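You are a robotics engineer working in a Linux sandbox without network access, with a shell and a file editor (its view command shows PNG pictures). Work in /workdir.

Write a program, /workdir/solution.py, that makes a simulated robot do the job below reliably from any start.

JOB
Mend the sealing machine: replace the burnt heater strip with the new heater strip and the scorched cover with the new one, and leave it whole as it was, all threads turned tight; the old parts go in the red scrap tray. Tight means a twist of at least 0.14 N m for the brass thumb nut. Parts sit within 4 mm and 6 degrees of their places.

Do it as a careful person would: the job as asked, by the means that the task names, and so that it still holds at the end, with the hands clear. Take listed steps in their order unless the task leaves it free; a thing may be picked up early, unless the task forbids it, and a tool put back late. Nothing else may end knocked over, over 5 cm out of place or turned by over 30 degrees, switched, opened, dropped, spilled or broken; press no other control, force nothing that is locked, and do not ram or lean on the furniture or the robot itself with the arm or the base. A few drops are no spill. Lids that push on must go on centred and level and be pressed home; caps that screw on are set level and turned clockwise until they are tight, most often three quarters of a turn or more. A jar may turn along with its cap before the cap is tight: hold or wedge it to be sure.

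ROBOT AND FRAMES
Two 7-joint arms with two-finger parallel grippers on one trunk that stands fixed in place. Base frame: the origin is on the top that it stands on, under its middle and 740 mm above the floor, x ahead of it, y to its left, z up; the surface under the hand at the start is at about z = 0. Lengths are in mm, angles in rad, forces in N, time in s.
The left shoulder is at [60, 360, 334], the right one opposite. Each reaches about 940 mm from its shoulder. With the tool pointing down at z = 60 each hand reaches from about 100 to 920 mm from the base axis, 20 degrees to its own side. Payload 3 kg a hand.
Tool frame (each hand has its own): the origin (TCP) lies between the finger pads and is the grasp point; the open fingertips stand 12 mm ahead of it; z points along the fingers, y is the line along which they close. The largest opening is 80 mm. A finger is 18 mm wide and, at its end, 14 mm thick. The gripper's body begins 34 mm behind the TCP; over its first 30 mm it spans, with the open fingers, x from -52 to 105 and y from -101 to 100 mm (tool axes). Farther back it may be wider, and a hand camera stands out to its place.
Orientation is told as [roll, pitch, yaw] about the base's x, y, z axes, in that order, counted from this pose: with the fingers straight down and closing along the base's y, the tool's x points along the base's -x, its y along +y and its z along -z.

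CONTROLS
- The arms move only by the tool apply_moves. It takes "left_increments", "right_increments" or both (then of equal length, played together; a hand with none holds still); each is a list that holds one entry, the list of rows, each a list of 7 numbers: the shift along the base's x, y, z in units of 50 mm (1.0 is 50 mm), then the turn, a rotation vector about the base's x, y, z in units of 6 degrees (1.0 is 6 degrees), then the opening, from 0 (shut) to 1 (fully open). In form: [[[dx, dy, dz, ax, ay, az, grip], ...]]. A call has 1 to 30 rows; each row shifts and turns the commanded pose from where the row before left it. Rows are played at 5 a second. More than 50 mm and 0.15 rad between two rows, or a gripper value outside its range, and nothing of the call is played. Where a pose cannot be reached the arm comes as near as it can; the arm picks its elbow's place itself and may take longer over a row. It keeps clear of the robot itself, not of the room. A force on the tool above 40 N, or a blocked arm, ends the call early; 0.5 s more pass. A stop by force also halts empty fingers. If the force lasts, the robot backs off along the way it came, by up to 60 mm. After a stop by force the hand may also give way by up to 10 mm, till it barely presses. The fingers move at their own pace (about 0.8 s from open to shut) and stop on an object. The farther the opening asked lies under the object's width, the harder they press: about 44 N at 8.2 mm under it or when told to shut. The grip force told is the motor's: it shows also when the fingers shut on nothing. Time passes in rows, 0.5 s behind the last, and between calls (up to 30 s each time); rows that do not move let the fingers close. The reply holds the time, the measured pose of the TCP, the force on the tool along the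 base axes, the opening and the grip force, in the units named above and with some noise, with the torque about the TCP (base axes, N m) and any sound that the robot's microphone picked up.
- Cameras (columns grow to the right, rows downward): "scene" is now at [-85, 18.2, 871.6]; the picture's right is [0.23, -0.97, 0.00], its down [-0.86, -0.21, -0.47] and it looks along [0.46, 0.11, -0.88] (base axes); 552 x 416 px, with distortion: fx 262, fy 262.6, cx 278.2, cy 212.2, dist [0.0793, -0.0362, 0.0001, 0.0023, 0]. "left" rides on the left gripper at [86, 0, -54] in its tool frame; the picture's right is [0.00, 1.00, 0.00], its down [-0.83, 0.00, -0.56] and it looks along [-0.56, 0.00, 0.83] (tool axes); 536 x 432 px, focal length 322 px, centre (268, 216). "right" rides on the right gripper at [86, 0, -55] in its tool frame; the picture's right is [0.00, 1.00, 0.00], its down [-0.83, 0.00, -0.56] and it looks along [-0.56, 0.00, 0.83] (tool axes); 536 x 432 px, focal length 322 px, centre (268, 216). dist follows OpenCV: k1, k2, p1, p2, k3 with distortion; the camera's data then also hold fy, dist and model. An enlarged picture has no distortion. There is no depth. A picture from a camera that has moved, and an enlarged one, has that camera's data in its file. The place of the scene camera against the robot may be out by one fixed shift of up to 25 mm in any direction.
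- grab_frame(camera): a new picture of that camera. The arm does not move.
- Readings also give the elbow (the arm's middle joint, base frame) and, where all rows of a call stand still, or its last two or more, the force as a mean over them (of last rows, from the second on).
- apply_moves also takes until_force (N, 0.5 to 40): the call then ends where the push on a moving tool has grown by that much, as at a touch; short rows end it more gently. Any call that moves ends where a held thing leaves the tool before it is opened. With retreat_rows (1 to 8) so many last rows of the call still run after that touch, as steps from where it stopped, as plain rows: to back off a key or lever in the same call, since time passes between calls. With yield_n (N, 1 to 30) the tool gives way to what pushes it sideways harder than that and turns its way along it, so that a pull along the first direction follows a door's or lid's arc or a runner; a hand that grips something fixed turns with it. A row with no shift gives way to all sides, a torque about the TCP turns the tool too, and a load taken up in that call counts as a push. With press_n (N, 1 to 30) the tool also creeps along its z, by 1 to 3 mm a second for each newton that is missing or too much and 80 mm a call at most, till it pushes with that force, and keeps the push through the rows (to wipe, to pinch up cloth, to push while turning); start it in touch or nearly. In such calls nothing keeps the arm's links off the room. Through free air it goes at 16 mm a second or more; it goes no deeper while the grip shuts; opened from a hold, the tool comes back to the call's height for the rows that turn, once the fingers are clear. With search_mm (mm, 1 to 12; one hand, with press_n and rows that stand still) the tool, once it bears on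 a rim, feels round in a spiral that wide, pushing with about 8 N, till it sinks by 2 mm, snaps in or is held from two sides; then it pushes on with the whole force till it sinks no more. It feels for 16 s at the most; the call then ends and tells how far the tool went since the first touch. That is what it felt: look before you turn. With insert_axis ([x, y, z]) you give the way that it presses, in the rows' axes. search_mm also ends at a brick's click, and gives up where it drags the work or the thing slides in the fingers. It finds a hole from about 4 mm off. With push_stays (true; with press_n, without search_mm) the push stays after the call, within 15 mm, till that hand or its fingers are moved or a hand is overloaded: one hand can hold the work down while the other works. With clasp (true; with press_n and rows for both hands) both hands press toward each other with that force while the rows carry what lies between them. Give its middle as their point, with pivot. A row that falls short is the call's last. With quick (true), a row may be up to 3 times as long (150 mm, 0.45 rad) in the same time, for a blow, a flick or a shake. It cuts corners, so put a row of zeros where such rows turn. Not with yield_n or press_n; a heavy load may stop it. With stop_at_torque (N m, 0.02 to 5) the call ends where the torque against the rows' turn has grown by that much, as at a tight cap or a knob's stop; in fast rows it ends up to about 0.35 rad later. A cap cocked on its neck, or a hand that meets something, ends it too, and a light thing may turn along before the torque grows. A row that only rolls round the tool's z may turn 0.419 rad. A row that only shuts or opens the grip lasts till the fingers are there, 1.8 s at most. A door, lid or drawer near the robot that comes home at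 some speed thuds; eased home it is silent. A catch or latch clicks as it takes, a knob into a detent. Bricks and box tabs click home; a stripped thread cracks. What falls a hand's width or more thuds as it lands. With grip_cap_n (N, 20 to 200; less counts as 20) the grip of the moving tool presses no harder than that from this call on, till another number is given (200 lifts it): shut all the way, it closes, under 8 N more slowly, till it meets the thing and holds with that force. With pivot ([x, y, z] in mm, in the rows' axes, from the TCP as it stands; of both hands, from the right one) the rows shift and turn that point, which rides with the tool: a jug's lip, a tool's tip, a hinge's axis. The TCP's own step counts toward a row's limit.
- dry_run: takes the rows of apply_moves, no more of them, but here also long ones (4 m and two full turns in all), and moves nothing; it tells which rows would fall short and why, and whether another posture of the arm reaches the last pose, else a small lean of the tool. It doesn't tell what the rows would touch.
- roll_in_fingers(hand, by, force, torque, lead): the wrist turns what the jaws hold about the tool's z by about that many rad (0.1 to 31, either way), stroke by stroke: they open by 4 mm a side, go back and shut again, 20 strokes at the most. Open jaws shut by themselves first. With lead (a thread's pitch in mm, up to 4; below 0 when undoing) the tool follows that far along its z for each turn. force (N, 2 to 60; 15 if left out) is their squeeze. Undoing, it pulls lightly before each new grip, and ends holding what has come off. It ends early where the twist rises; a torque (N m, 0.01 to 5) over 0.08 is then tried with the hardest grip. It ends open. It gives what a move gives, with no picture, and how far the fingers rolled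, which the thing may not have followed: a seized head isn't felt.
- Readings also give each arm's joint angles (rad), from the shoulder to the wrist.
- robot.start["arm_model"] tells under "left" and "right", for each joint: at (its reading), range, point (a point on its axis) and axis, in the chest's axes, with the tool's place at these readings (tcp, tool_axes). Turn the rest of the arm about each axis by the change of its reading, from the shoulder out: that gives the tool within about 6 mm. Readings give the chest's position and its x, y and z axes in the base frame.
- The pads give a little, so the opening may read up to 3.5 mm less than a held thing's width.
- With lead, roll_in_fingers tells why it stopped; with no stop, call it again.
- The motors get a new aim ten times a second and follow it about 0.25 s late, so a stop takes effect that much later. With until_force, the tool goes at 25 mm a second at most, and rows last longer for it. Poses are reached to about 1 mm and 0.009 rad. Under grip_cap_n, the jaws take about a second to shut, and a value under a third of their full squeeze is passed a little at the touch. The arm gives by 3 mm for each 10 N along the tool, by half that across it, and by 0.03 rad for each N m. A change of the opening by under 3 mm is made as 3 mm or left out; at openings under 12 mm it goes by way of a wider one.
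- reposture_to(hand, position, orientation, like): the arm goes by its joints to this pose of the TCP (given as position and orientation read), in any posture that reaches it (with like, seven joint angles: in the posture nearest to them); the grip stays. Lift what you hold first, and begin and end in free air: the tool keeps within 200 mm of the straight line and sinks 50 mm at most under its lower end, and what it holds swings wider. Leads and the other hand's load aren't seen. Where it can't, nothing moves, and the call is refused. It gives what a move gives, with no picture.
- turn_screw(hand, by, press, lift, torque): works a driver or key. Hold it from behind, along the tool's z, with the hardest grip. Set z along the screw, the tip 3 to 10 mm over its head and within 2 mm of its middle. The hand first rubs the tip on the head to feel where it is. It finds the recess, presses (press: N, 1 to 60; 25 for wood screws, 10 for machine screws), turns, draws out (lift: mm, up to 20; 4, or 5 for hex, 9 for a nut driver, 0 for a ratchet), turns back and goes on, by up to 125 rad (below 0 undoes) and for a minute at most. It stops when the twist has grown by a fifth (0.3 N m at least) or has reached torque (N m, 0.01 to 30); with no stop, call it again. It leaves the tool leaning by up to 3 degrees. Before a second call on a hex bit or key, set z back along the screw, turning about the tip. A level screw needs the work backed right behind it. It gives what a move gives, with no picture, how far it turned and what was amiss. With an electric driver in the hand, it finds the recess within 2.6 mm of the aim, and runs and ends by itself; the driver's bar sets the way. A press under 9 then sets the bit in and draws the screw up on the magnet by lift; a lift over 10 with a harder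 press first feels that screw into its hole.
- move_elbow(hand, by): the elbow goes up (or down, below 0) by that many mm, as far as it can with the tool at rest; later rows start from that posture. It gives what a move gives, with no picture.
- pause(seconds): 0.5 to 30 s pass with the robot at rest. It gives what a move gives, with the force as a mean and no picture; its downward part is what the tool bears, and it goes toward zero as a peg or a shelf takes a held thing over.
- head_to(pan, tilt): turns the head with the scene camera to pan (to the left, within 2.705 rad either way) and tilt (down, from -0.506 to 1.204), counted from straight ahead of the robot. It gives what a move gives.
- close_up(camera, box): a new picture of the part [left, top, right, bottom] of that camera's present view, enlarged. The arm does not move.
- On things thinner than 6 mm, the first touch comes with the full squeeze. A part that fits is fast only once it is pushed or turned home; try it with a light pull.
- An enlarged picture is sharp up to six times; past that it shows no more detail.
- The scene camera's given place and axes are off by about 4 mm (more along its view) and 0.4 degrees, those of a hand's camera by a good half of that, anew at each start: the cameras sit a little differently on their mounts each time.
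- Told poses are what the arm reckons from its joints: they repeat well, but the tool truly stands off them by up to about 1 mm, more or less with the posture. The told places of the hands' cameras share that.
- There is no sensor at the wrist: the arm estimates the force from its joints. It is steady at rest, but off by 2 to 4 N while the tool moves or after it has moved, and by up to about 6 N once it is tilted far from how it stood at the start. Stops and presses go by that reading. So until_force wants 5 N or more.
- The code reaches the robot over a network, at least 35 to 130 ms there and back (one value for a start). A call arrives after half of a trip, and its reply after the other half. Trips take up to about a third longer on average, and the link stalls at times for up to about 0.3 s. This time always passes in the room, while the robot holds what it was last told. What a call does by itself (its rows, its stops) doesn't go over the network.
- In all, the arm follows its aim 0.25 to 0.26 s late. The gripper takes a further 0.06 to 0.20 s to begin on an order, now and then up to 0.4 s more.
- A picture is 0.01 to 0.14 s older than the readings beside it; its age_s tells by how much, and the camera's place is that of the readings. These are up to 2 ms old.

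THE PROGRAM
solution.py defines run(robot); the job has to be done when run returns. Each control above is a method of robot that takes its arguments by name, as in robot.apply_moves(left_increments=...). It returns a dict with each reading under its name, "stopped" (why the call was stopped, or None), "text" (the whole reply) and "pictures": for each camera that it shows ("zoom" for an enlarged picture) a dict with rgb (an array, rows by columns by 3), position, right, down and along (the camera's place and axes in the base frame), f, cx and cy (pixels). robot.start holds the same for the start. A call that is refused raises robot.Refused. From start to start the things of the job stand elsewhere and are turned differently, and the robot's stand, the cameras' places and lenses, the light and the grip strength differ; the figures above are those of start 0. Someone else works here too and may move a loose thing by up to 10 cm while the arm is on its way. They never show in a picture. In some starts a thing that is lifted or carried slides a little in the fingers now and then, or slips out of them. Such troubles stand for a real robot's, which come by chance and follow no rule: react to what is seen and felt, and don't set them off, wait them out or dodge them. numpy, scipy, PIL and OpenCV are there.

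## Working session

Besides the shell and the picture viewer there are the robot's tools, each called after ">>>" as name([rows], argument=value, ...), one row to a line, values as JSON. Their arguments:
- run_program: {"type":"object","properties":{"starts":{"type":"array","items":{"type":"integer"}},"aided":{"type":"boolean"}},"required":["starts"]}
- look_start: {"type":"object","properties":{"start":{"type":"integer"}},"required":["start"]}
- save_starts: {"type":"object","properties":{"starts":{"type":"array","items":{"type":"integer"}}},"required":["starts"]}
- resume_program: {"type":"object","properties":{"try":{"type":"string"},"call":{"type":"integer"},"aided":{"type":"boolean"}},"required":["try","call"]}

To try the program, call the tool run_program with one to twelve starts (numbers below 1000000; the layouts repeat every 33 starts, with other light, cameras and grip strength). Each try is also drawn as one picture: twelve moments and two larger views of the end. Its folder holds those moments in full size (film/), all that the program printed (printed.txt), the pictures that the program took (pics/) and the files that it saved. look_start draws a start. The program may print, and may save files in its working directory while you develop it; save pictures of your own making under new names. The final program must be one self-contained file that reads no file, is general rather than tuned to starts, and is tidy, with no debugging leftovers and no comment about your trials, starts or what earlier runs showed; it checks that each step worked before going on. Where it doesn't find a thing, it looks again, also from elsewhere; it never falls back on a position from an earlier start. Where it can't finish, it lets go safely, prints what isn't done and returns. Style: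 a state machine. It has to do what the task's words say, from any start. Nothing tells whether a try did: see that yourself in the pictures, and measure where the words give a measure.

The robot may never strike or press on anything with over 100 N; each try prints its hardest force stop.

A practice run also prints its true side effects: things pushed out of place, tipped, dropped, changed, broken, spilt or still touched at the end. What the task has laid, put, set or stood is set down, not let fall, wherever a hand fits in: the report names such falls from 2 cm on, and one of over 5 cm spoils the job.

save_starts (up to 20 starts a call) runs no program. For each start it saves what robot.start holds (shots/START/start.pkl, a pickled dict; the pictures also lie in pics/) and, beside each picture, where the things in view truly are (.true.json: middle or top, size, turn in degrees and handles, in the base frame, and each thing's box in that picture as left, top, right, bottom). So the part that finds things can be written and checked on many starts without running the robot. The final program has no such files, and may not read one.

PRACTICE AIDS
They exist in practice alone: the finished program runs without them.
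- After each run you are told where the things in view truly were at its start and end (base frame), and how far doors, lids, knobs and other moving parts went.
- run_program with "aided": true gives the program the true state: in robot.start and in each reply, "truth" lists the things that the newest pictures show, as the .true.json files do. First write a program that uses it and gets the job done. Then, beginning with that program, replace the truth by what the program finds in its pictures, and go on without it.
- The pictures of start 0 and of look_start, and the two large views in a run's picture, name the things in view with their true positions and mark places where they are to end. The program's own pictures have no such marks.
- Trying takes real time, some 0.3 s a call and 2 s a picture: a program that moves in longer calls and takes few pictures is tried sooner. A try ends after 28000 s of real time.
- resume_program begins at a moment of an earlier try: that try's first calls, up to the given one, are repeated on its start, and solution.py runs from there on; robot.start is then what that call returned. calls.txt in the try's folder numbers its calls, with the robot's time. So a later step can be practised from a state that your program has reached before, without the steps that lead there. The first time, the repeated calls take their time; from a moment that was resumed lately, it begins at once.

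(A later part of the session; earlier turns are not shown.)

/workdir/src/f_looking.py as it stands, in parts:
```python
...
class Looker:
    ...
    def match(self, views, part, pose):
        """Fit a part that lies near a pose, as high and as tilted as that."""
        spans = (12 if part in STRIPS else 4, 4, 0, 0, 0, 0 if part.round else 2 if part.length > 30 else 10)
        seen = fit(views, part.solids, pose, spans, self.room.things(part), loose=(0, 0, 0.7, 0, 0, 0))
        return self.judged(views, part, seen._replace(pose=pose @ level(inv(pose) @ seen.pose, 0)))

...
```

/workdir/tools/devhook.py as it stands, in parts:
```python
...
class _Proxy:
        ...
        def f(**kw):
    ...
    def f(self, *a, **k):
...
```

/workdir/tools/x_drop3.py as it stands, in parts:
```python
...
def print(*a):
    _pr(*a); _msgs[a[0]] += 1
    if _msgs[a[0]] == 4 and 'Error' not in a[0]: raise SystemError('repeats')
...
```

View /workdir/pics/m.png

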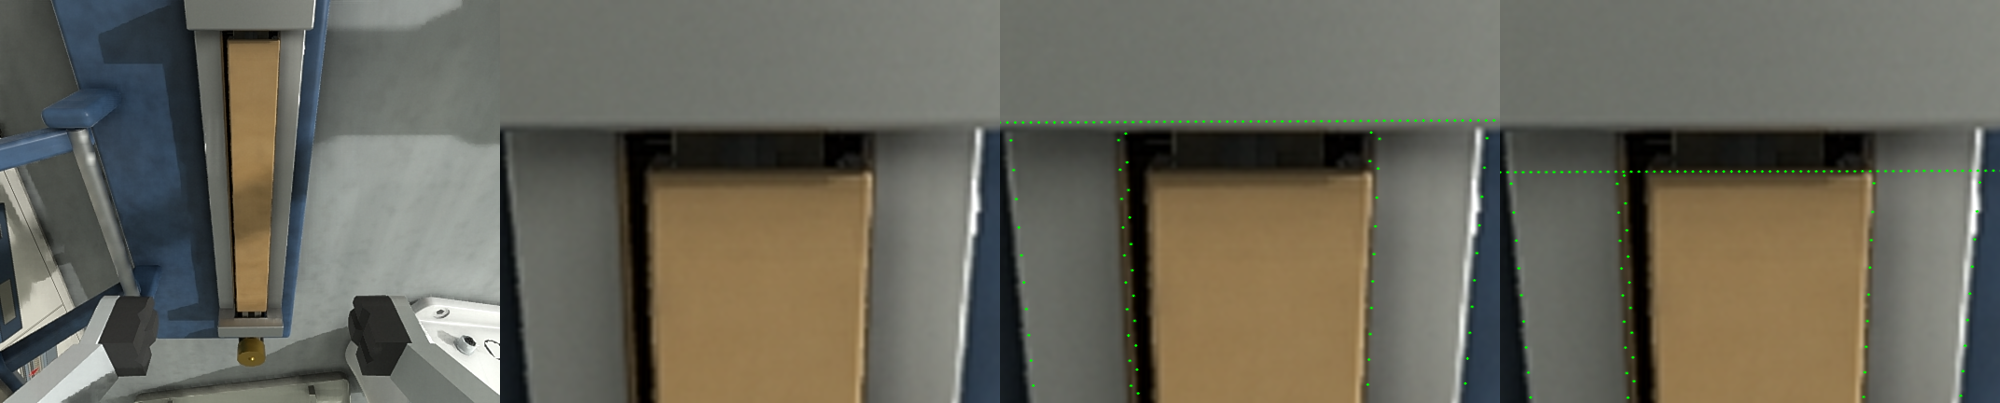

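```bash
cd /workdir; cat > tools/margins.py <<'E'
#!/usr/bin/env python3
"""margins.py glob... : in each spot, how far the wrong fits were from winning"""
import glob,re,sys,collections
import numpy as np
res=collections.defaultdict(list)
for d in sorted(sum((glob.glob('/workdir/runs/'+a) for a in sys.argv[1:]),[])):
    fits=[];state=''
    for l in open(d+'/log.txt'):
        l=l.strip()
        if l.startswith('== STATE'): state=l.split()[2]; fits=[]
        elif l.startswith('#'): fits=[]
        elif l.startswith('fit '):
            m=re.match(r'fit (.*) pic \[(\d+)\] d \((.*?)\) s([\d.]+) n(\d+) sp \[(.*?)\]',l); te=re.search(r'truth err \[(.*?)\] (\S+)',l)
            if m and te: fits.append((m[1],int(m[2]),float(m[4]),int(m[5]),max(map(float,m[6].split()[:2])),np.hypot(*map(float,te[1].split()[:2]))))
        elif l.startswith('< spot'):
            name=' '.join(l.split('->')[0].split()[2:]); F=[f for f in fits if f[0]==name]; fits=[f for f in fits if f[0]!=name]
            if len(F)>1 and F[0][5]<6:
                wrong=[f for f in F[1:] if f[5]>7 and f[4]<1.5]
                if wrong:
                    w=max(wrong,key=lambda f:f[3]); good=max([F[0][3]+6]+[f[3] for f in F[1:] if f[5]<6])
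                    res[name].append((good-w[3],d.split('/')[-1][:3]+'/'+d.split('start')[1],state,F[0][1],F[0][2],w[2],round(w[5])))
for k,a in res.items():
    a.sort(); print(k,len(a)); [print('   ',x) for x in a[:5] if x[0]<12]
E
python tools/margins.py '04[25678]*'
```

```text
clip frame 227
    (-2, '047/318', 'frame_on', 89, 0.74, 0.79, 11)
    (1, '042/215', 'frame_on', 74, 0.81, 0.89, 7)
    (1, '048/363', 'frame_off', 10, 0.73, 0.86, 8)
    (4, '042/215', 'frame_on', 75, 0.8, 0.8, 10)
    (4, '046/311', 'frame_on', 72, 0.89, 0.89, 12)
sealer 125
left nut 14
right nut 10
burnt strip 3
    (10, '046/314', 'inspect', 85, 0.85, 0.91, 20)
new cover 6
scrap tray 16
```

>>> run_program(starts=[5000,5001,5002,5003,5004,5005,5006,5007,5008,5009,5010,5011])

```text
start 5000: the program ran to its end; ended at 927 s after 480 calls; force stops 0; side effects: none; picture: runs/049_start5000/film.png
truly, at the start (base frame, mm): bar sealer middle [282.0, 143.0, 44.0], turned -91.0 degrees; new heater strip middle [356.0, 440.0, 21.0], turned -8.0 degrees; new cover middle [364.0, 501.0, 15.0], turned -8.0 degrees; clip frame middle [257.0, 143.0, 66.0], turned -91.0 degrees; brass thumb nut middle [260.0, 271.0, 74.0], turned -91.0 degrees; brass thumb nut middle [255.0, 15.0, 74.0], turned -91.0 degrees; burnt heater strip middle [257.0, 143.0, 65.0], turned -91.0 degrees; scorched cover middle [257.0, 143.0, 61.0], turned -91.0 degrees; red scrap tray top [216.0, -147.0, 6.0], turned -76.0 degrees; bar sealer arm middle [379.0, 141.0, 122.0], turned to 135.0 degrees (shut 0.0, open 135.0); spares tray middle [361.0, 476.0, 9.0], turned -98.0 degrees; sealer leaflet middle [576.0, 157.0, 133.0], turned -89.0 degrees
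truly, at the end (base frame, mm): bar sealer middle [282.0, 143.0, 44.0], turned -91.0 degrees; new heater strip middle [257.0, 144.0, 64.0], turned -91.0 degrees; new cover middle [257.0, 143.0, 61.0], turned -92.0 degrees; clip frame middle [257.0, 144.0, 66.0], turned -92.0 degrees; brass thumb nut middle [260.0, 272.0, 74.0], turned 92.0 degrees; brass thumb nut middle [254.0, 16.0, 74.0], turned 49.0 degrees; burnt heater strip middle [226.0, -178.0, 9.0], turned -166.0 degrees; scorched cover middle [212.0, -123.0, 15.0], turned -166.0 degrees; red scrap tray top [216.0, -147.0, 6.0], turned -76.0 degrees; red scrap tray middle [216.0, -147.0, 12.0], turned -76.0 degrees; sealer leaflet middle [576.0, 157.0, 133.0], turned -89.0 degrees; bar sealer arm middle [379.0, 141.0, 122.0], turned to 135.0 degrees (shut 0.0, open 135.0); spares tray middle [361.0, 476.0, 9.0], turned -98.0 degrees
truly, parts that move: bar sealer arm turns from 0 (shut) to 135 (open) degrees: 135 at the start, 135 to 135 on the way, 135 at the end
The sealer is mended.

start 5001: the program ran to its end; ended at 920 s after 472 calls; force stops 0; side effects: none; picture: runs/049_start5001/film.png
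truly, at the start (base frame, mm): bar sealer middle [282.0, 97.0, 44.0], turned -88.0 degrees; new heater strip middle [318.0, 410.0, 21.0], turned 3.0 degrees; new cover middle [314.0, 472.0, 15.0], turned 3.0 degrees; clip frame middle [257.0, 96.0, 66.0], turned -88.0 degrees; brass thumb nut middle [253.0, 224.0, 74.0], turned -88.0 degrees; brass thumb nut middle [261.0, -32.0, 74.0], turned -88.0 degrees; burnt heater strip middle [257.0, 96.0, 65.0], turned -88.0 degrees; scorched cover middle [257.0, 96.0, 61.0], turned -88.0 degrees; red scrap tray top [247.0, -181.0, 6.0], turned -82.0 degrees; sealer leaflet middle [562.0, 105.0, 133.0], turned -86.0 degrees; bar sealer arm middle [379.0, 99.0, 122.0], turned to 135.0 degrees (shut 0.0, open 135.0); spares tray middle [316.0, 446.0, 9.0], turned -87.0 degrees
truly, at the end (base frame, mm): bar sealer middle [282.0, 96.0, 44.0], turned -88.0 degrees; new heater strip middle [257.0, 95.0, 64.0], turned -89.0 degrees; new cover middle [257.0, 95.0, 61.0], turned -88.0 degrees; clip frame middle [257.0, 95.0, 66.0], turned -89.0 degrees; brass thumb nut middle [254.0, 223.0, 74.0], turned -147.0 degrees; brass thumb nut middle [260.0, -32.0, 74.0], turned -128.0 degrees; burnt heater strip middle [251.0, -212.0, 9.0], turned -172.0 degrees; scorched cover middle [215.0, -159.0, 15.0], turned -172.0 degrees; red scrap tray top [247.0, -181.0, 6.0], turned -82.0 degrees; red scrap tray middle [247.0, -181.0, 12.0], turned -82.0 degrees; bar sealer arm middle [379.0, 99.0, 122.0], turned to 135.0 degrees (shut 0.0, open 135.0)
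truly, parts that move: bar sealer arm turns from 0 (shut) to 135 (open) degrees: 135 at the start, 135 to 135 on the way, 135 at the end
The sealer is mended.

start 5002: the program ran to its end; ended at 963 s after 533 calls; force stops 0; side effects: none; picture: runs/049_start5002/film.png
truly, at the start (base frame, mm): bar sealer middle [270.0, 158.0, 44.0], turned -90.0 degrees; new heater strip middle [283.0, 470.0, 21.0], turned 4.0 degrees; new cover middle [320.0, 520.0, 15.0], turned -172.0 degrees; clip frame middle [245.0, 158.0, 66.0], turned -90.0 degrees; brass thumb nut middle [245.0, 286.0, 74.0], turned -90.0 degrees; brass thumb nut middle [245.0, 30.0, 74.0], turned -90.0 degrees; burnt heater strip middle [245.0, 158.0, 65.0], turned -90.0 degrees; scorched cover middle [245.0, 158.0, 61.0], turned -90.0 degrees; red scrap tray top [284.0, -161.0, 6.0], turned -92.0 degrees; sealer leaflet middle [560.0, 158.0, 133.0], turned -90.0 degrees; bar sealer arm middle [367.0, 158.0, 122.0], turned to 135.0 degrees (shut 0.0, open 135.0); spares tray middle [280.0, 506.0, 9.0], turned -86.0 degrees
truly, at the end (base frame, mm): bar sealer middle [269.0, 158.0, 44.0], turned -90.0 degrees; new heater strip middle [244.0, 158.0, 64.0], turned -90.0 degrees; new cover middle [244.0, 157.0, 61.0], turned 90.0 degrees; clip frame middle [244.0, 158.0, 66.0], turned -90.0 degrees; brass thumb nut middle [245.0, 286.0, 74.0], turned -72.0 degrees; brass thumb nut middle [244.0, 30.0, 74.0], turned 141.0 degrees; burnt heater strip middle [284.0, -192.0, 9.0], turned 178.0 degrees; scorched cover middle [285.0, -135.0, 15.0], turned 179.0 degrees; red scrap tray top [284.0, -161.0, 6.0], turned -92.0 degrees; red scrap tray middle [284.0, -161.0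, 12.0], turned -92.0 degrees; bar sealer arm middle [366.0, 157.0, 122.0], turned to 135.0 degrees (shut 0.0, open 135.0); sealer leaflet middle [560.0, 158.0, 133.0], turned -90.0 degrees
truly, parts that move: bar sealer arm turns from 0 (shut) to 135 (open) degrees: 135 at the start, 135 to 135 on the way, 135 at the end
The sealer is mended.

start 5003: the program ran to its end; ended at 922 s after 481 calls; force stops 0; side effects: none; picture: runs/049_start5003/film.png
truly, at the start (base frame, mm): bar sealer middle [273.0, 109.0, 44.0], turned -90.0 degrees; new heater strip middle [261.0, 474.0, 21.0], turned 12.0 degrees; new cover middle [258.0, 522.0, 15.0], turned 11.0 degrees; clip frame middle [248.0, 109.0, 66.0], turned -90.0 degrees; bar sealer arm middle [370.0, 109.0, 122.0], turned to 135.0 degrees (shut 0.0, open 135.0); sealer leaflet middle [521.0, 154.0, 133.0], turned -93.0 degrees; red scrap tray middle [326.0, -162.0, 12.0], turned -88.0 degrees; spares tray middle [253.0, 509.0, 9.0], turned -78.0 degrees
truly, at the end (base frame, mm): bar sealer middle [272.0, 111.0, 44.0], turned -90.0 degrees; new heater strip middle [247.0, 112.0, 64.0], turned -90.0 degrees; new cover middle [247.0, 111.0, 61.0], turned -90.0 degrees; clip frame middle [247.0, 111.0, 66.0], turned -90.0 degrees; brass thumb nut middle [247.0, 239.0, 74.0], turned -142.0 degrees; brass thumb nut middle [247.0, -17.0, 74.0], turned 50.0 degrees; burnt heater strip middle [329.0, -194.0, 9.0], turned -178.0 degrees; scorched cover middle [329.0, -135.0, 15.0], turned -178.0 degrees; red scrap tray top [326.0, -162.0, 6.0], turned -88.0 degrees; red scrap tray middle [326.0, -162.0, 12.0], turned -88.0 degrees; bar sealer arm middle [369.0, 110.0,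 122.0], turned to 135.0 degrees (shut 0.0, open 135.0); sealer leaflet middle [521.0, 154.0, 133.0], turned -93.0 degrees
truly, parts that move: bar sealer arm turns from 0 (shut) to 135 (open) degrees: 135 at the start, 135 to 135 on the way, 135 at the end
The sealer is mended.

start 5004: the program ran to its end; ended at 903 s after 474 calls; force stops 0; side effects: none; picture: runs/049_start5004/film.png
truly, at the start (base frame, mm): bar sealer middle [279.0, 145.0, 44.0], turned -91.0 degrees; new heater strip middle [353.0, 468.0, 21.0], turned 13.0 degrees; new cover middle [303.0, 515.0, 15.0], turned -169.0 degrees; clip frame middle [254.0, 146.0, 66.0], turned -91.0 degrees; brass thumb nut middle [258.0, 274.0, 74.0], turned -91.0 degrees; brass thumb nut middle [251.0, 18.0, 74.0], turned -91.0 degrees; burnt heater strip middle [254.0, 146.0, 65.0], turned -91.0 degrees; scorched cover middle [254.0, 146.0, 61.0], turned -91.0 degrees; red scrap tray top [240.0, -163.0, 6.0], turned -74.0 degrees; bar sealer arm middle [376.0, 143.0, 122.0], turned to 135.0 degrees (shut 0.0, open 135.0); sealer leaflet middle [539.0, 160.0, 133.0], turned -88.0 degrees; spares tray middle [345.0, 503.0, 9.0], turned -77.0 degrees
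truly, at the end (base frame, mm): bar sealer middle [278.0, 145.0, 44.0], turned -92.0 degrees; new heater strip middle [254.0, 146.0, 64.0], turned -92.0 degrees; new cover middle [254.0, 145.0, 61.0], turned 88.0 degrees; clip frame middle [253.0, 145.0, 66.0], turned -92.0 degrees; brass thumb nut middle [257.0, 273.0, 74.0], turned 156.0 degrees; brass thumb nut middle [249.0, 18.0, 74.0], turned 66.0 degrees; burnt heater strip middle [248.0, -193.0, 9.0], turned -164.0 degrees; scorched cover middle [234.0, -138.0, 15.0], turned -164.0 degrees; red scrap tray top [240.0, -163.0, 6.0], turned -74.0 degrees; red scrap tray middle [240.0, -163.0, 12.0], turned -74.0 degrees; sealer leaflet middle [539.0, 160.0, 133.0], turned -88.0 degrees; bar sealer arm middle [375.0, 142.0, 122.0], turned to 135.0 degrees (shut 0.0, open 135.0)
truly, parts that move: bar sealer arm turns from 0 (shut) to 135 (open) degrees: 135 at the start, 135 to 135 on the way, 135 at the end
The sealer is mended.

start 5005: the program ran to its end; ended at 1091 s after 555 calls; force stops 0; side effects: none; picture: runs/049_start5005/film.png
truly, at the start (base frame, mm): bar sealer middle [287.0, 156.0, 44.0], turned -91.0 degrees; new heater strip middle [306.0, 438.0, 21.0], turned -7.0 degrees; new cover middle [314.0, 499.0, 15.0], turned -7.0 degrees; clip frame middle [262.0, 157.0, 66.0], turned -91.0 degrees; brass thumb nut middle [263.0, 285.0, 74.0], turned -91.0 degrees; brass thumb nut middle [261.0, 29.0, 74.0], turned -91.0 degrees; burnt heater strip middle [262.0, 157.0, 65.0], turned -91.0 degrees; scorched cover middle [262.0, 157.0, 61.0], turned -91.0 degrees; red scrap tray top [256.0, -141.0, 6.0], turned -108.0 degrees; sealer leaflet middle [560.0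, 158.0, 133.0], turned -90.0 degrees; bar sealer arm middle [384.0, 155.0, 122.0], turned to 135.0 degrees (shut 0.0, open 135.0); spares tray middle [310.0, 473.0, 9.0], turned -97.0 degrees
truly, at the end (base frame, mm): bar sealer middle [286.0, 155.0, 44.0], turned -91.0 degrees; new heater strip middle [262.0, 156.0, 64.0], turned -91.0 degrees; new cover middle [261.0, 156.0, 61.0], turned -90.0 degrees; clip frame middle [261.0, 156.0, 66.0], turned -91.0 degrees; brass thumb nut middle [263.0, 284.0, 74.0], turned 97.0 degrees; brass thumb nut middle [260.0, 28.0, 74.0], turned -167.0 degrees; burnt heater strip middle [246.0, -170.0, 9.0], turned 162.0 degrees; scorched cover middle [264.0, -116.0, 15.0], turned 162.0 degrees; red scrap tray top [256.0, -141.0, 6.0], turned -108.0 degrees; red scrap tray middle [256.0, -141.0, 12.0], turned -108.0 degrees; bar sealer arm middle [383.0, 154.0, 122.0], turned to 135.0 degrees (shut 0.0, open 135.0); sealer leaflet middle [560.0, 158.0, 133.0], turned -90.0 degrees
truly, parts that move: bar sealer arm turns from 0 (shut) to 135 (open) degrees: 135 at the start, 135 to 135 on the way, 135 at the end
frame_off: the clip frame has left the fingers.
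frame_off: the clip frame has left the fingers.
frame_off: the clip frame is not seen where it was left.
The sealer is mended.

start 5006: the program ran to its end; ended at 908 s after 492 calls; force stops 1, the hardest at 40 N; side effects: none; picture: runs/049_start5006/film.png
truly, at the start (base frame, mm): bar sealer middle [284.0, 67.0, 44.0], turned -90.0 degrees; new heater strip middle [271.0, 401.0, 21.0], turned -6.0 degrees; new cover middle [277.0, 462.0, 15.0], turned -6.0 degrees; clip frame middle [259.0, 67.0, 66.0], turned -90.0 degrees; brass thumb nut middle [259.0, 195.0, 74.0], turned -90.0 degrees; brass thumb nut middle [259.0, -61.0, 74.0], turned -90.0 degrees; burnt heater strip middle [259.0, 67.0, 65.0], turned -90.0 degrees; scorched cover middle [259.0, 67.0, 61.0], turned -90.0 degrees; red scrap tray top [315.0, -217.0, 6.0], turned -87.0 degrees; sealer leaflet middle [557.0, 110.0, 133.0], turned -89.0 degrees; bar sealer arm middle [381.0, 67.0, 122.0], turned to 135.0 degrees (shut 0.0, open 135.0); spares tray middle [275.0, 437.0, 9.0], turned -96.0 degrees
truly, at the end (base frame, mm): bar sealer middle [282.0, 67.0, 44.0], turned -90.0 degrees; new heater strip middle [257.0, 67.0, 64.0], turned -90.0 degrees; new cover middle [258.0, 66.0, 61.0], turned -90.0 degrees; clip frame middle [257.0, 67.0, 66.0], turned -90.0 degrees; brass thumb nut middle [258.0, 195.0, 74.0], turned 24.0 degrees; brass thumb nut middle [257.0, -61.0, 74.0], turned -107.0 degrees; burnt heater strip middle [319.0, -248.0, 9.0], turned -177.0 degrees; scorched cover middle [317.0, -191.0, 15.0], turned -177.0 degrees; red scrap tray top [315.0, -217.0, 6.0], turned -87.0 degrees; red scrap tray middle [315.0, -217.0, 12.0], turned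 -87.0 degrees; bar sealer arm middle [379.0, 66.0, 122.0], turned to 135.0 degrees (shut 0.0, open 135.0)
truly, parts that move: bar sealer arm turns from 0 (shut) to 135 (open) degrees: 135 at the start, 135 to 135 on the way, 135 at the end
The sealer is mended.

start 5007: the program ran to its end; ended at 1092 s after 577 calls; force stops 2, the hardest at 40 N; side effects: none; picture: runs/049_start5007/film.png
truly, at the start (base frame, mm): bar sealer middle [225.0, 91.0, 44.0], turned -90.0 degrees; new heater strip middle [309.0, 404.0, 21.0], turned -2.0 degrees; new cover middle [312.0, 466.0, 15.0], turned -2.0 degrees; clip frame middle [200.0, 91.0, 66.0], turned -90.0 degrees; scorched cover middle [200.0, 91.0, 61.0], turned -90.0 degrees; red scrap tray top [289.0, -214.0, 6.0], turned -90.0 degrees; sealer leaflet middle [455.0, 102.0, 133.0], turned -92.0 degrees; bar sealer arm middle [322.0, 91.0, 122.0], turned to 135.0 degrees (shut 0.0, open 135.0); spares tray middle [311.0, 440.0, 9.0], turned -92.0 degrees
truly, at the end (base frame, mm): bar sealer middle [224.0, 89.0, 44.0], turned -91.0 degrees; new heater strip middle [198.0, 89.0, 64.0], turned -91.0 degrees; new cover middle [199.0, 89.0, 61.0], turned -91.0 degrees; clip frame middle [199.0, 89.0, 66.0], turned -90.0 degrees; brass thumb nut middle [200.0, 217.0, 74.0], turned -159.0 degrees; brass thumb nut middle [197.0, -39.0, 74.0], turned -134.0 degrees; burnt heater strip middle [289.0, -245.0, 9.0], turned 180.0 degrees; scorched cover middle [291.0, -185.0, 15.0], turned 179.0 degrees; red scrap tray top [289.0, -214.0, 6.0], turned -90.0 degrees; red scrap tray middle [289.0, -214.0, 12.0], turned -90.0 degrees; bar sealer arm middle [321.0, 88.0, 122.0],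 turned to 135.0 degrees (shut 0.0, open 135.0); sealer leaflet middle [455.0, 102.0, 133.0], turned -92.0 degrees
truly, parts that move: bar sealer arm turns from 0 (shut) to 135 (open) degrees: 135 at the start, 135 to 135 on the way, 135 at the end
old_strip_out: the burnt strip has left the fingers.
right_nut_on: the hand was stopped while turning the right nut.
The sealer is mended.

start 5008: the program ran to its end; ended at 896 s after 479 calls; force stops 0; side effects: none; picture: runs/049_start5008/film.png
truly, at the start (base frame, mm): bar sealer middle [289.0, 113.0, 44.0], turned -93.0 degrees; new heater strip middle [293.0, 455.0, 21.0], turned -13.0 degrees; new cover middle [307.0, 515.0, 15.0], turned -13.0 degrees; clip frame middle [264.0, 114.0, 66.0], turned -93.0 degrees; scorched cover middle [264.0, 114.0, 61.0], turned -93.0 degrees; bar sealer arm middle [386.0, 108.0, 122.0], turned to 135.0 degrees (shut 0.0, open 135.0); sealer leaflet middle [526.0, 156.0, 133.0], turned -94.0 degrees; spares tray middle [301.0, 490.0, 9.0], turned -103.0 degrees; red scrap tray middle [255.0, -164.0, 12.0], turned -94.0 degrees
truly, at the end (base frame, mm): bar sealer middle [288.0, 112.0, 44.0], turned -93.0 degrees; new heater strip middle [264.0, 113.0, 64.0], turned -93.0 degrees; new cover middle [264.0, 112.0, 61.0], turned -93.0 degrees; clip frame middle [263.0, 113.0, 66.0], turned -93.0 degrees; brass thumb nut middle [270.0, 241.0, 74.0], turned -156.0 degrees; brass thumb nut middle [257.0, -15.0, 74.0], turned -131.0 degrees; burnt heater strip middle [254.0, -195.0, 9.0], turned 176.0 degrees; scorched cover middle [286.0, -140.0, 15.0], turned 176.0 degrees; red scrap tray middle [255.0, -164.0, 12.0], turned -94.0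 degrees; bar sealer arm middle [385.0, 107.0, 122.0], turned to 135.0 degrees (shut 0.0, open 135.0); sealer leaflet middle [526.0, 156.0, 133.0], turned -94.0 degrees
truly, parts that move: bar sealer arm turns from 0 (shut) to 135 (open) degrees: 135 at the start, 135 to 135 on the way, 135 at the end
The sealer is mended.

start 5009: the program ran to its end; ended at 883 s after 470 calls; force stops 0; side effects: none; picture: runs/049_start5009/film.png
truly, at the start (base frame, mm): bar sealer middle [286.0, 122.0, 44.0], turned -91.0 degrees; new heater strip middle [290.0, 450.0, 21.0], turned -10.0 degrees; new cover middle [301.0, 511.0, 15.0], turned -10.0 degrees; clip frame middle [261.0, 122.0, 66.0], turned -91.0 degrees; brass thumb nut middle [263.0, 250.0, 74.0], turned -91.0 degrees; brass thumb nut middle [258.0, -6.0, 74.0], turned -91.0 degrees; burnt heater strip middle [261.0, 122.0, 65.0], turned -91.0 degrees; scorched cover middle [261.0, 122.0, 61.0], turned -91.0 degrees; red scrap tray top [238.0, -159.0, 6.0], turned -90.0 degrees; bar sealer arm middle [383.0, 120.0, 122.0], turned to 135.0 degrees (shut 0.0, open 135.0); sealer leaflet middle [560.0, 158.0, 133.0], turned -90.0 degrees; spares tray middle [296.0, 485.0, 9.0], turned -100.0 degrees
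truly, at the end (base frame, mm): bar sealer middle [285.0, 121.0, 44.0], turned -91.0 degrees; new heater strip middle [261.0, 121.0, 64.0], turned -91.0 degrees; new cover middle [261.0, 121.0, 61.0], turned -91.0 degrees; clip frame middle [260.0, 122.0, 66.0], turned -91.0 degrees; brass thumb nut middle [263.0, 250.0, 74.0], turned 34.0 degrees; brass thumb nut middle [258.0, -6.0, 74.0], turned -70.0 degrees; burnt heater strip middle [236.0, -189.0, 9.0], turned 180.0 degrees; scorched cover middle [236.0, -131.0, 15.0], turned 179.0 degrees; red scrap tray top [238.0, -159.0, 6.0], turned -90.0 degrees; red scrap tray middle [238.0, -159.0, 12.0], turned -90.0 degrees; bar sealer arm middle [382.0, 119.0, 122.0], turned to 135.0 degrees (shut 0.0, open 135.0); sealer leaflet middle [560.0, 158.0, 133.0], turned -90.0 degrees
truly, parts that move: bar sealer arm turns from 0 (shut) to 135 (open) degrees: 135 at the start, 135 to 135 on the way, 135 at the end
The sealer is mended.

start 5010: the program ran to its end; ended at 920 s after 505 calls; force stops 0; side effects: none; picture: runs/049_start5010/film.png
truly, at the start (base frame, mm): bar sealer middle [283.0, 139.0, 44.0], turned -92.0 degrees; new heater strip middle [337.0, 457.0, 21.0], turned -5.0 degrees; new cover middle [343.0, 518.0, 15.0], turned -5.0 degrees; clip frame middle [258.0, 139.0, 66.0], turned -92.0 degrees; brass thumb nut middle [262.0, 267.0, 74.0], turned -92.0 degrees; brass thumb nut middle [254.0, 11.0, 74.0], turned -92.0 degrees; burnt heater strip middle [258.0, 139.0, 65.0], turned -92.0 degrees; scorched cover middle [258.0, 139.0, 61.0], turned -92.0 degrees; red scrap tray top [297.0, -166.0, 6.0], turned -93.0 degrees; bar sealer arm middle [380.0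, 136.0, 122.0], turned to 135.0 degrees (shut 0.0, open 135.0); sealer leaflet middle [560.0, 158.0, 133.0], turned -90.0 degrees; spares tray middle [340.0, 493.0, 9.0], turned -95.0 degrees; red scrap tray middle [297.0, -166.0, 12.0], turned -93.0 degrees
truly, at the end (base frame, mm): bar sealer middle [282.0, 138.0, 44.0], turned -92.0 degrees; new heater strip middle [257.0, 139.0, 64.0], turned -92.0 degrees; new cover middle [258.0, 140.0, 61.0], turned -92.0 degrees; clip frame middle [257.0, 139.0, 66.0], turned -92.0 degrees; brass thumb nut middle [261.0, 267.0, 74.0], turned -179.0 degrees; brass thumb nut middle [253.0, 11.0, 74.0], turned -131.0 degrees; burnt heater strip middle [296.0, -197.0, 9.0], turned 176.0 degrees; scorched cover middle [300.0, -139.0, 15.0], turned 177.0 degrees; red scrap tray top [297.0, -166.0, 6.0], turned -93.0 degrees; red scrap tray middle [297.0, -166.0, 12.0], turned -93.0 degrees; sealer leaflet middle [560.0, 158.0, 133.0], turned -90.0 degrees; bar sealer arm middle [379.0, 136.0, 122.0], turned to 135.0 degrees (shut 0.0, open 135.0)
truly, parts that move: bar sealer arm turns from 0 (shut) to 135 (open) degrees: 135 at the start, 135 to 135 on the way, 135 at the end
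The sealer is mended.

start 5011: the program ran to its end; ended at 923 s after 479 calls; force stops 0; side effects: none; picture: runs/049_start5011/film.png
truly, at the start (base frame, mm): bar sealer middle [284.0, 156.0, 44.0], turned -92.0 degrees; new heater strip middle [322.0, 450.0, 21.0], turned -5.0 degrees; new cover middle [328.0, 512.0, 15.0], turned -5.0 degrees; clip frame middle [259.0, 157.0, 66.0], turned -92.0 degrees; brass thumb nut middle [263.0, 285.0, 74.0], turned -92.0 degrees; brass thumb nut middle [256.0, 29.0, 74.0], turned -92.0 degrees; burnt heater strip middle [259.0, 157.0, 65.0], turned -92.0 degrees; scorched cover middle [259.0, 157.0, 61.0], turned -92.0 degrees; red scrap tray top [373.0, -160.0, 6.0], turned -93.0 degrees; sealer leaflet middle [535.0, 157.0, 133.0], turned -86.0 degrees; bar sealer arm middle [381.0, 153.0, 122.0], turned to 135.0 degrees (shut 0.0, open 135.0); spares tray middle [325.0, 486.0, 9.0], turned -95.0 degrees; red scrap tray middle [373.0, -160.0, 12.0], turned -93.0 degrees
truly, at the end (base frame, mm): bar sealer middle [284.0, 157.0, 44.0], turned -92.0 degrees; new heater strip middle [259.0, 158.0, 64.0], turned -92.0 degrees; new cover middle [259.0, 158.0, 61.0], turned -92.0 degrees; clip frame middle [259.0, 157.0, 66.0], turned -92.0 degrees; brass thumb nut middle [263.0, 285.0, 74.0], turned -135.0 degrees; brass thumb nut middle [255.0, 29.0, 74.0], turned 44.0 degrees; burnt heater strip middle [371.0, -191.0, 9.0], turned 177.0 degrees; scorched cover middle [376.0, -134.0, 15.0], turned 177.0 degrees; red scrap tray top [373.0, -160.0, 6.0], turned -93.0 degrees; red scrap tray middle [373.0, -160.0, 12.0], turned -93.0 degrees; bar sealer arm middle [381.0, 154.0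, 122.0], turned to 135.0 degrees (shut 0.0, open 135.0); sealer leaflet middle [535.0, 157.0, 133.0], turned -86.0 degrees
truly, parts that move: bar sealer arm turns from 0 (shut) to 135 (open) degrees: 135 at the start, 135 to 135 on the way, 135 at the end
The sealer is mended.
```

```bash
cd /workdir; head -c 600 runs/049_start5007/calls.txt; echo; grep -n "limit\|left the tool" runs/049_start500[567]/calls.txt | cut -c1-330; ls runs/049_start5007 runs/049_start5007/film; ls runs/049_start5007/pics | wc -l
```

```text
1 1.2 s apply_moves
2 2.4 s apply_moves
3 2.5 s dry_run
4 5.3 s apply_moves
5 8.0 s reposture_to
6 8.1 s dry_run
7 12.7 s apply_moves
8 13.7 s reposture_to
9 13.8 s dry_run
10 18.4 s apply_moves
11 18.5 s grab_frame
12 19.2 s grab_frame
13 20.2 s grab_frame
14 20.4 s dry_run
15 22.8 s apply_moves
16 22.9 s grab_frame
17 23.6 s dry_run
18 28.0 s apply_moves
19 28.1 s grab_frame
20 28.6 s dry_run
21 33.4 s apply_moves
22 33.5 s grab_frame
23 34.8 s apply_moves
24 34.8 s grab_frame
25 36.3 s apply_moves
26 37.7 s apply_moves
27 42.1 s apply_moves
28 42.5 s grab_frame
29 44.5 s apply_moves
30 48.5
runs/049_start5007:
calls.txt
film
film.png
pics
printed.txt
solution.py

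runs/049_start5007/film:
00_0s.png
01_35s.png
02_79s.png
03_130s.png
04_188s.png
05_263s.png
06_367s.png
07_515s.png
08_673s.png
09_835s.png
10_976s.png
11_1092s.png
186
```

View /workdir/runs/049_start5007/film.png

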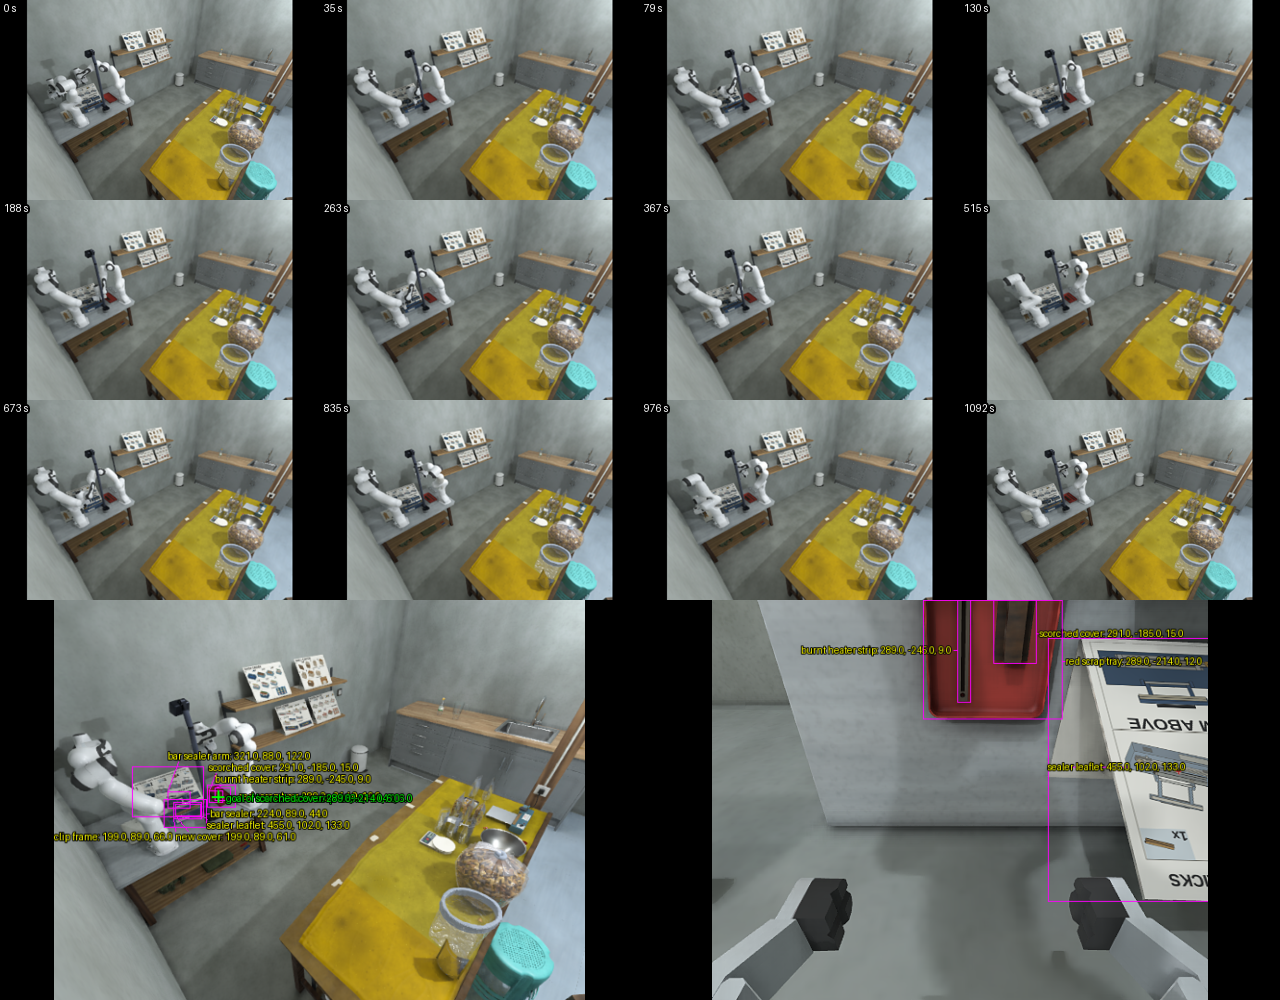

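View /workdir/pics/end049.png

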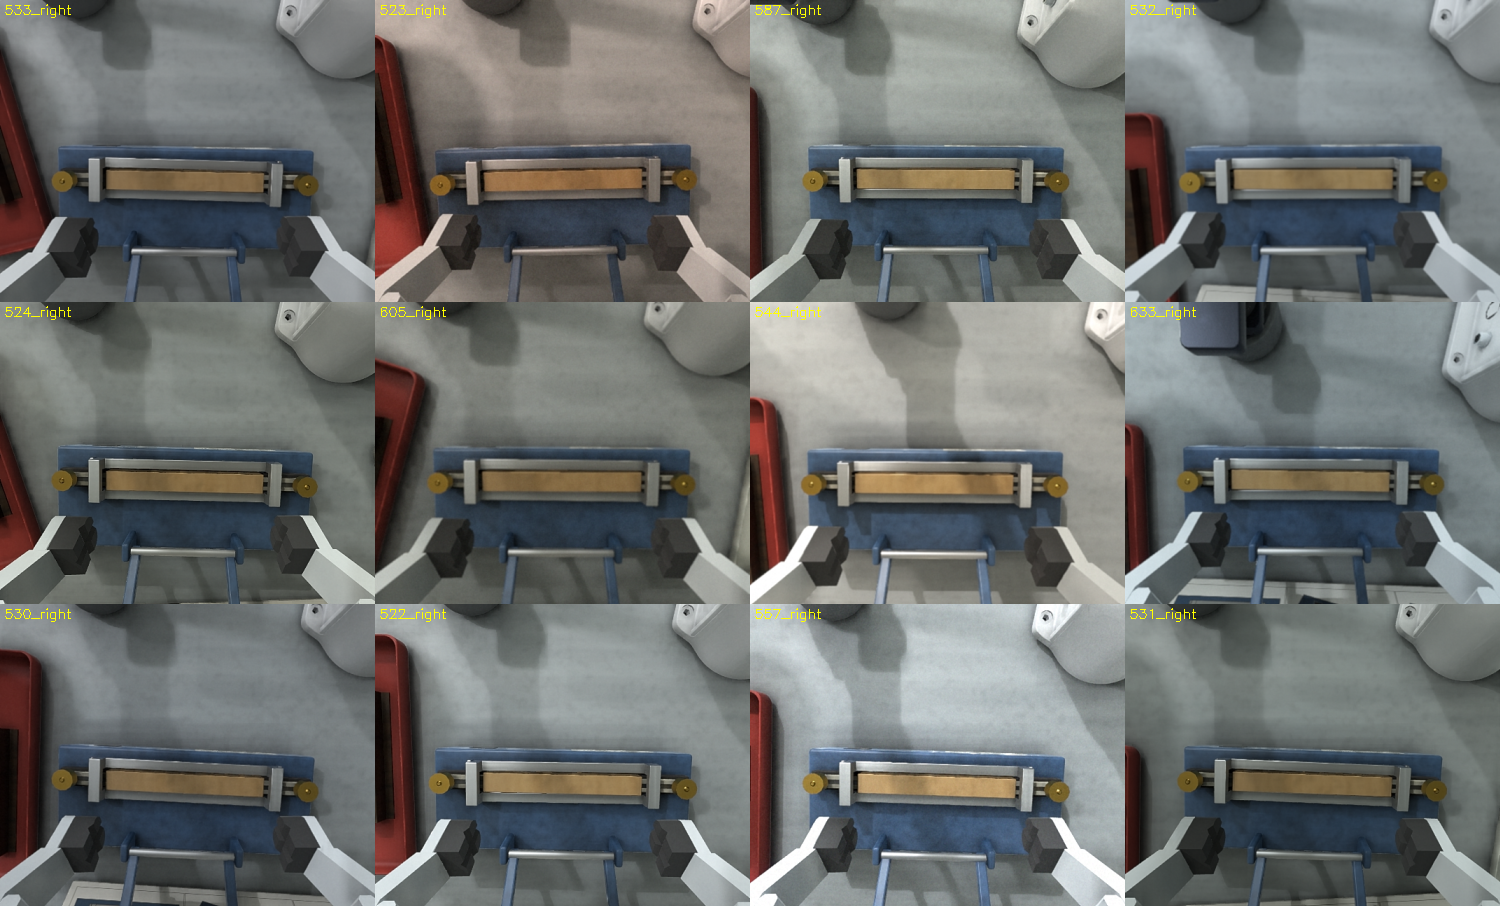

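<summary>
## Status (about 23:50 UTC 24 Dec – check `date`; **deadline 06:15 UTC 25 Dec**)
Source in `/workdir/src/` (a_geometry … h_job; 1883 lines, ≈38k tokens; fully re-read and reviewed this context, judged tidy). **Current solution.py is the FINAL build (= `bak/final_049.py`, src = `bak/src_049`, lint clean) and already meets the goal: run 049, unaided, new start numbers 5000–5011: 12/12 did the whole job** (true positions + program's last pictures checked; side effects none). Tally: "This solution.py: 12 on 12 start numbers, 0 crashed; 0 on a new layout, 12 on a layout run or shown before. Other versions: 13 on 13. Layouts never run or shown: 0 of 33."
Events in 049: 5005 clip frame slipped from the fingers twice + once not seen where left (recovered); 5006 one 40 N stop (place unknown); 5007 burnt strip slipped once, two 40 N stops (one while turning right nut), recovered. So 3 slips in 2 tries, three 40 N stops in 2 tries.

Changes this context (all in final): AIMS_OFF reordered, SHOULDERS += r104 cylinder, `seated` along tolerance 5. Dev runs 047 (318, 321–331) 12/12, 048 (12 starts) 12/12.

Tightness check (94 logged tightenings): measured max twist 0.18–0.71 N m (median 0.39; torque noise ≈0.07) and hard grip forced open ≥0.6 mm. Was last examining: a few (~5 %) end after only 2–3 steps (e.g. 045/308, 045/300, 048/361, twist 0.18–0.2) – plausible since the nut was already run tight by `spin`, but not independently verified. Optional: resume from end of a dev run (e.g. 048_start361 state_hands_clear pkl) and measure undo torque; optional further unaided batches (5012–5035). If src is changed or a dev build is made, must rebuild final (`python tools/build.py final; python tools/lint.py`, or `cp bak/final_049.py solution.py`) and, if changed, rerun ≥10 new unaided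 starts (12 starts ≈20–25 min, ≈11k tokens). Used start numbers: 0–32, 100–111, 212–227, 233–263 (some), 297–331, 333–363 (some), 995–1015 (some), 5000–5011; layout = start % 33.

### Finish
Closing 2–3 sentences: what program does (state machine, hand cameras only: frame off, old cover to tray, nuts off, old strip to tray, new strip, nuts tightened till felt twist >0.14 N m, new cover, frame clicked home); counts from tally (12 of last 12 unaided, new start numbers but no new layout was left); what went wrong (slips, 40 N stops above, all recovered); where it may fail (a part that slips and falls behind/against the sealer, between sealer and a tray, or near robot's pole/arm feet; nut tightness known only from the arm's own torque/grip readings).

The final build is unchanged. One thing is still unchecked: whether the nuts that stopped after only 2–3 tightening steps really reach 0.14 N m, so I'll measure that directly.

```bash
cd /workdir; wc -l src/*; grep -n "def " src/g_*.py src/h_*.py src/f_*.py | head -120; ls runs | tail -40
```

```text
  159 src/a_geometry.py
  163 src/b_things.py
  248 src/c_vision.py
  198 src/d_hand.py
  188 src/e_room.py
  203 src/f_looking.py
  279 src/g_handling.py
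  431 src/h_job.py
 1869 total
src/g_handling.py:13:def tool_in(hold):
src/g_handling.py:18:def approach(grasp):
src/g_handling.py:22:def righting_tips(part):
src/g_handling.py:34:    def seat_for(self, hand, part):
src/g_handling.py:38:    def hands_for(self, part):
src/g_handling.py:41:    def turns(self, hand, part):
src/g_handling.py:51:    def pinches(self, hand, part):
src/g_handling.py:66:    def grasps(self, hand, part, bound_for):
src/g_handling.py:78:    def hover(self, part, skip):
src/g_handling.py:96:    def presses(self, hand, part, opening):
src/g_handling.py:112:    def drags(self, hand, part):
src/g_handling.py:129:    def dislodge(self, part):
src/g_handling.py:148:    def close_in(self, part, grasp):
src/g_handling.py:165:    def close_on(self, part):
src/g_handling.py:175:    def lift(self, part, pull):
src/g_handling.py:198:    def take(self, part, pull=12.0):
src/g_handling.py:202:    def let_go(self, place=None):
src/g_handling.py:210:    def lower_onto(self, place, above, tolerance=0.35, slow=30.0):
src/g_handling.py:220:    def landing(self, place, tip):
src/g_handling.py:227:    def put(self, places, tips=(np.eye(4),), holds=()):
src/g_handling.py:249:    def lay_down(self):
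src/g_handling.py:259:    def turn_over(self):
src/h_job.py:13:    def overlook(self, hand):
src/h_job.py:22:    def tray_places(self, part):
src/h_job.py:34:    def look_into_tray(self):
src/h_job.py:43:    def scrapped(self, part):
src/h_job.py:47:    def scrap(self, part):
src/h_job.py:62:    def fit_on(self, part, above, slack):
src/h_job.py:80:    def put_on(self, part, above, slack):
src/h_job.py:93:    def over_stud(self, nut):
src/h_job.py:109:    def sight_stud(self, nut, ends):
src/h_job.py:131:    def get_round(self, nut):
src/h_job.py:143:    def gap_under(self, nut):
src/h_job.py:146:    def spin(self, nut, turns, sweep_, grip=RUNNING_GRIP):
src/h_job.py:162:    def unscrew(self, nut):
src/h_job.py:178:    def nut_off(self, nut):
src/h_job.py:185:    def start_nut(self, nut):
src/h_job.py:210:    def nut_on(self, nut):
src/h_job.py:218:    def bears_twist(self, sweep_):
src/h_job.py:236:    def tighten(self, nut):
src/h_job.py:255:    def press_frame(self):
src/h_job.py:277:    def __init__(self, robot):
src/h_job.py:282:    def find_sealer(self):
src/h_job.py:292:    def find_leaflet(self):
src/h_job.py:302:    def find_tray(self):
src/h_job.py:308:    def frame_off(self):
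src/h_job.py:314:    def old_cover_out(self):
src/h_job.py:318:    def right_nut_off(self):
src/h_job.py:322:    def left_nut_off(self):
src/h_job.py:326:    def old_strip_out(self):
src/h_job.py:330:    def find_spares(self):
src/h_job.py:337:    def new_strip_on(self):
src/h_job.py:341:    def left_nut_on(self):
src/h_job.py:345:    def left_nut_tight(self):
src/h_job.py:348:    def right_nut_on(self):
src/h_job.py:352:    def right_nut_tight(self):
src/h_job.py:355:    def new_cover_on(self):
src/h_job.py:359:    def frame_on(self):
src/h_job.py:363:    def frame_home(self):
src/h_job.py:368:    def inspect(self):
src/h_job.py:379:    def hands_clear(self):
src/h_job.py:383:    def retrieve(self):
src/h_job.py:389:    def regroup(self):
src/h_job.py:394:    def give_up(self):
src/h_job.py:406:    def work(self):
src/h_job.py:430:def run(robot):
src/f_looking.py:14:def lookouts(hand, place, away):
src/f_looking.py:21:def rested(part, pose):
src/f_looking.py:31:    def __init__(self, robot):
src/f_looking.py:38:    def idle(self):
src/f_looking.py:41:    def go_aside(self, hand, to_rest=False):
src/f_looking.py:47:    def use(self, hand):
src/f_looking.py:54:    def can_go(self, goal, **options):
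src/f_looking.py:57:    def go(self, goal, **options):
src/f_looking.py:61:    def look_at(self, place, away):
src/f_looking.py:65:    def look(self, box=None):
src/f_looking.py:75:    def check_hold(self, view):
src/f_looking.py:84:        def slid(sink, tip):
src/f_looking.py:95:    def judged(self, views, part, seen):
src/f_looking.py:102:    def match(self, views, part, pose):
src/f_looking.py:108:    def scan(self, view, part, guess, reach, swing):
src/f_looking.py:113:    def find(self, part, middle):
src/f_looking.py:121:    def spot(self, part, view=None):
src/f_looking.py:136:    def try_lie(self, views, part, lie, middle):
src/f_looking.py:156:    def recognise(self, views, part, guesses):
src/f_looking.py:170:    def seek(self, part, near):
src/f_looking.py:189:    def review(self, views, lost):
src/f_looking.py:197:    def guesses(self, views, part, place):
046_start317
046_start318
046_start319
046_start320
047_start318
047_start321
047_start322
047_start323
047_start324
047_start325
047_start326
047_start327
047_start328
047_start329
047_start330
047_start331
048_start333
048_start335
048_start339
048_start341
048_start344
048_start350
048_start353
048_start354
048_start360
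048_start361
048_start362
048_start363
049_start5000
049_start5001
049_start5002
049_start5003
049_start5004
049_start5005
049_start5006
049_start5007
049_start5008
049_start5009
049_start5010
049_start5011
```

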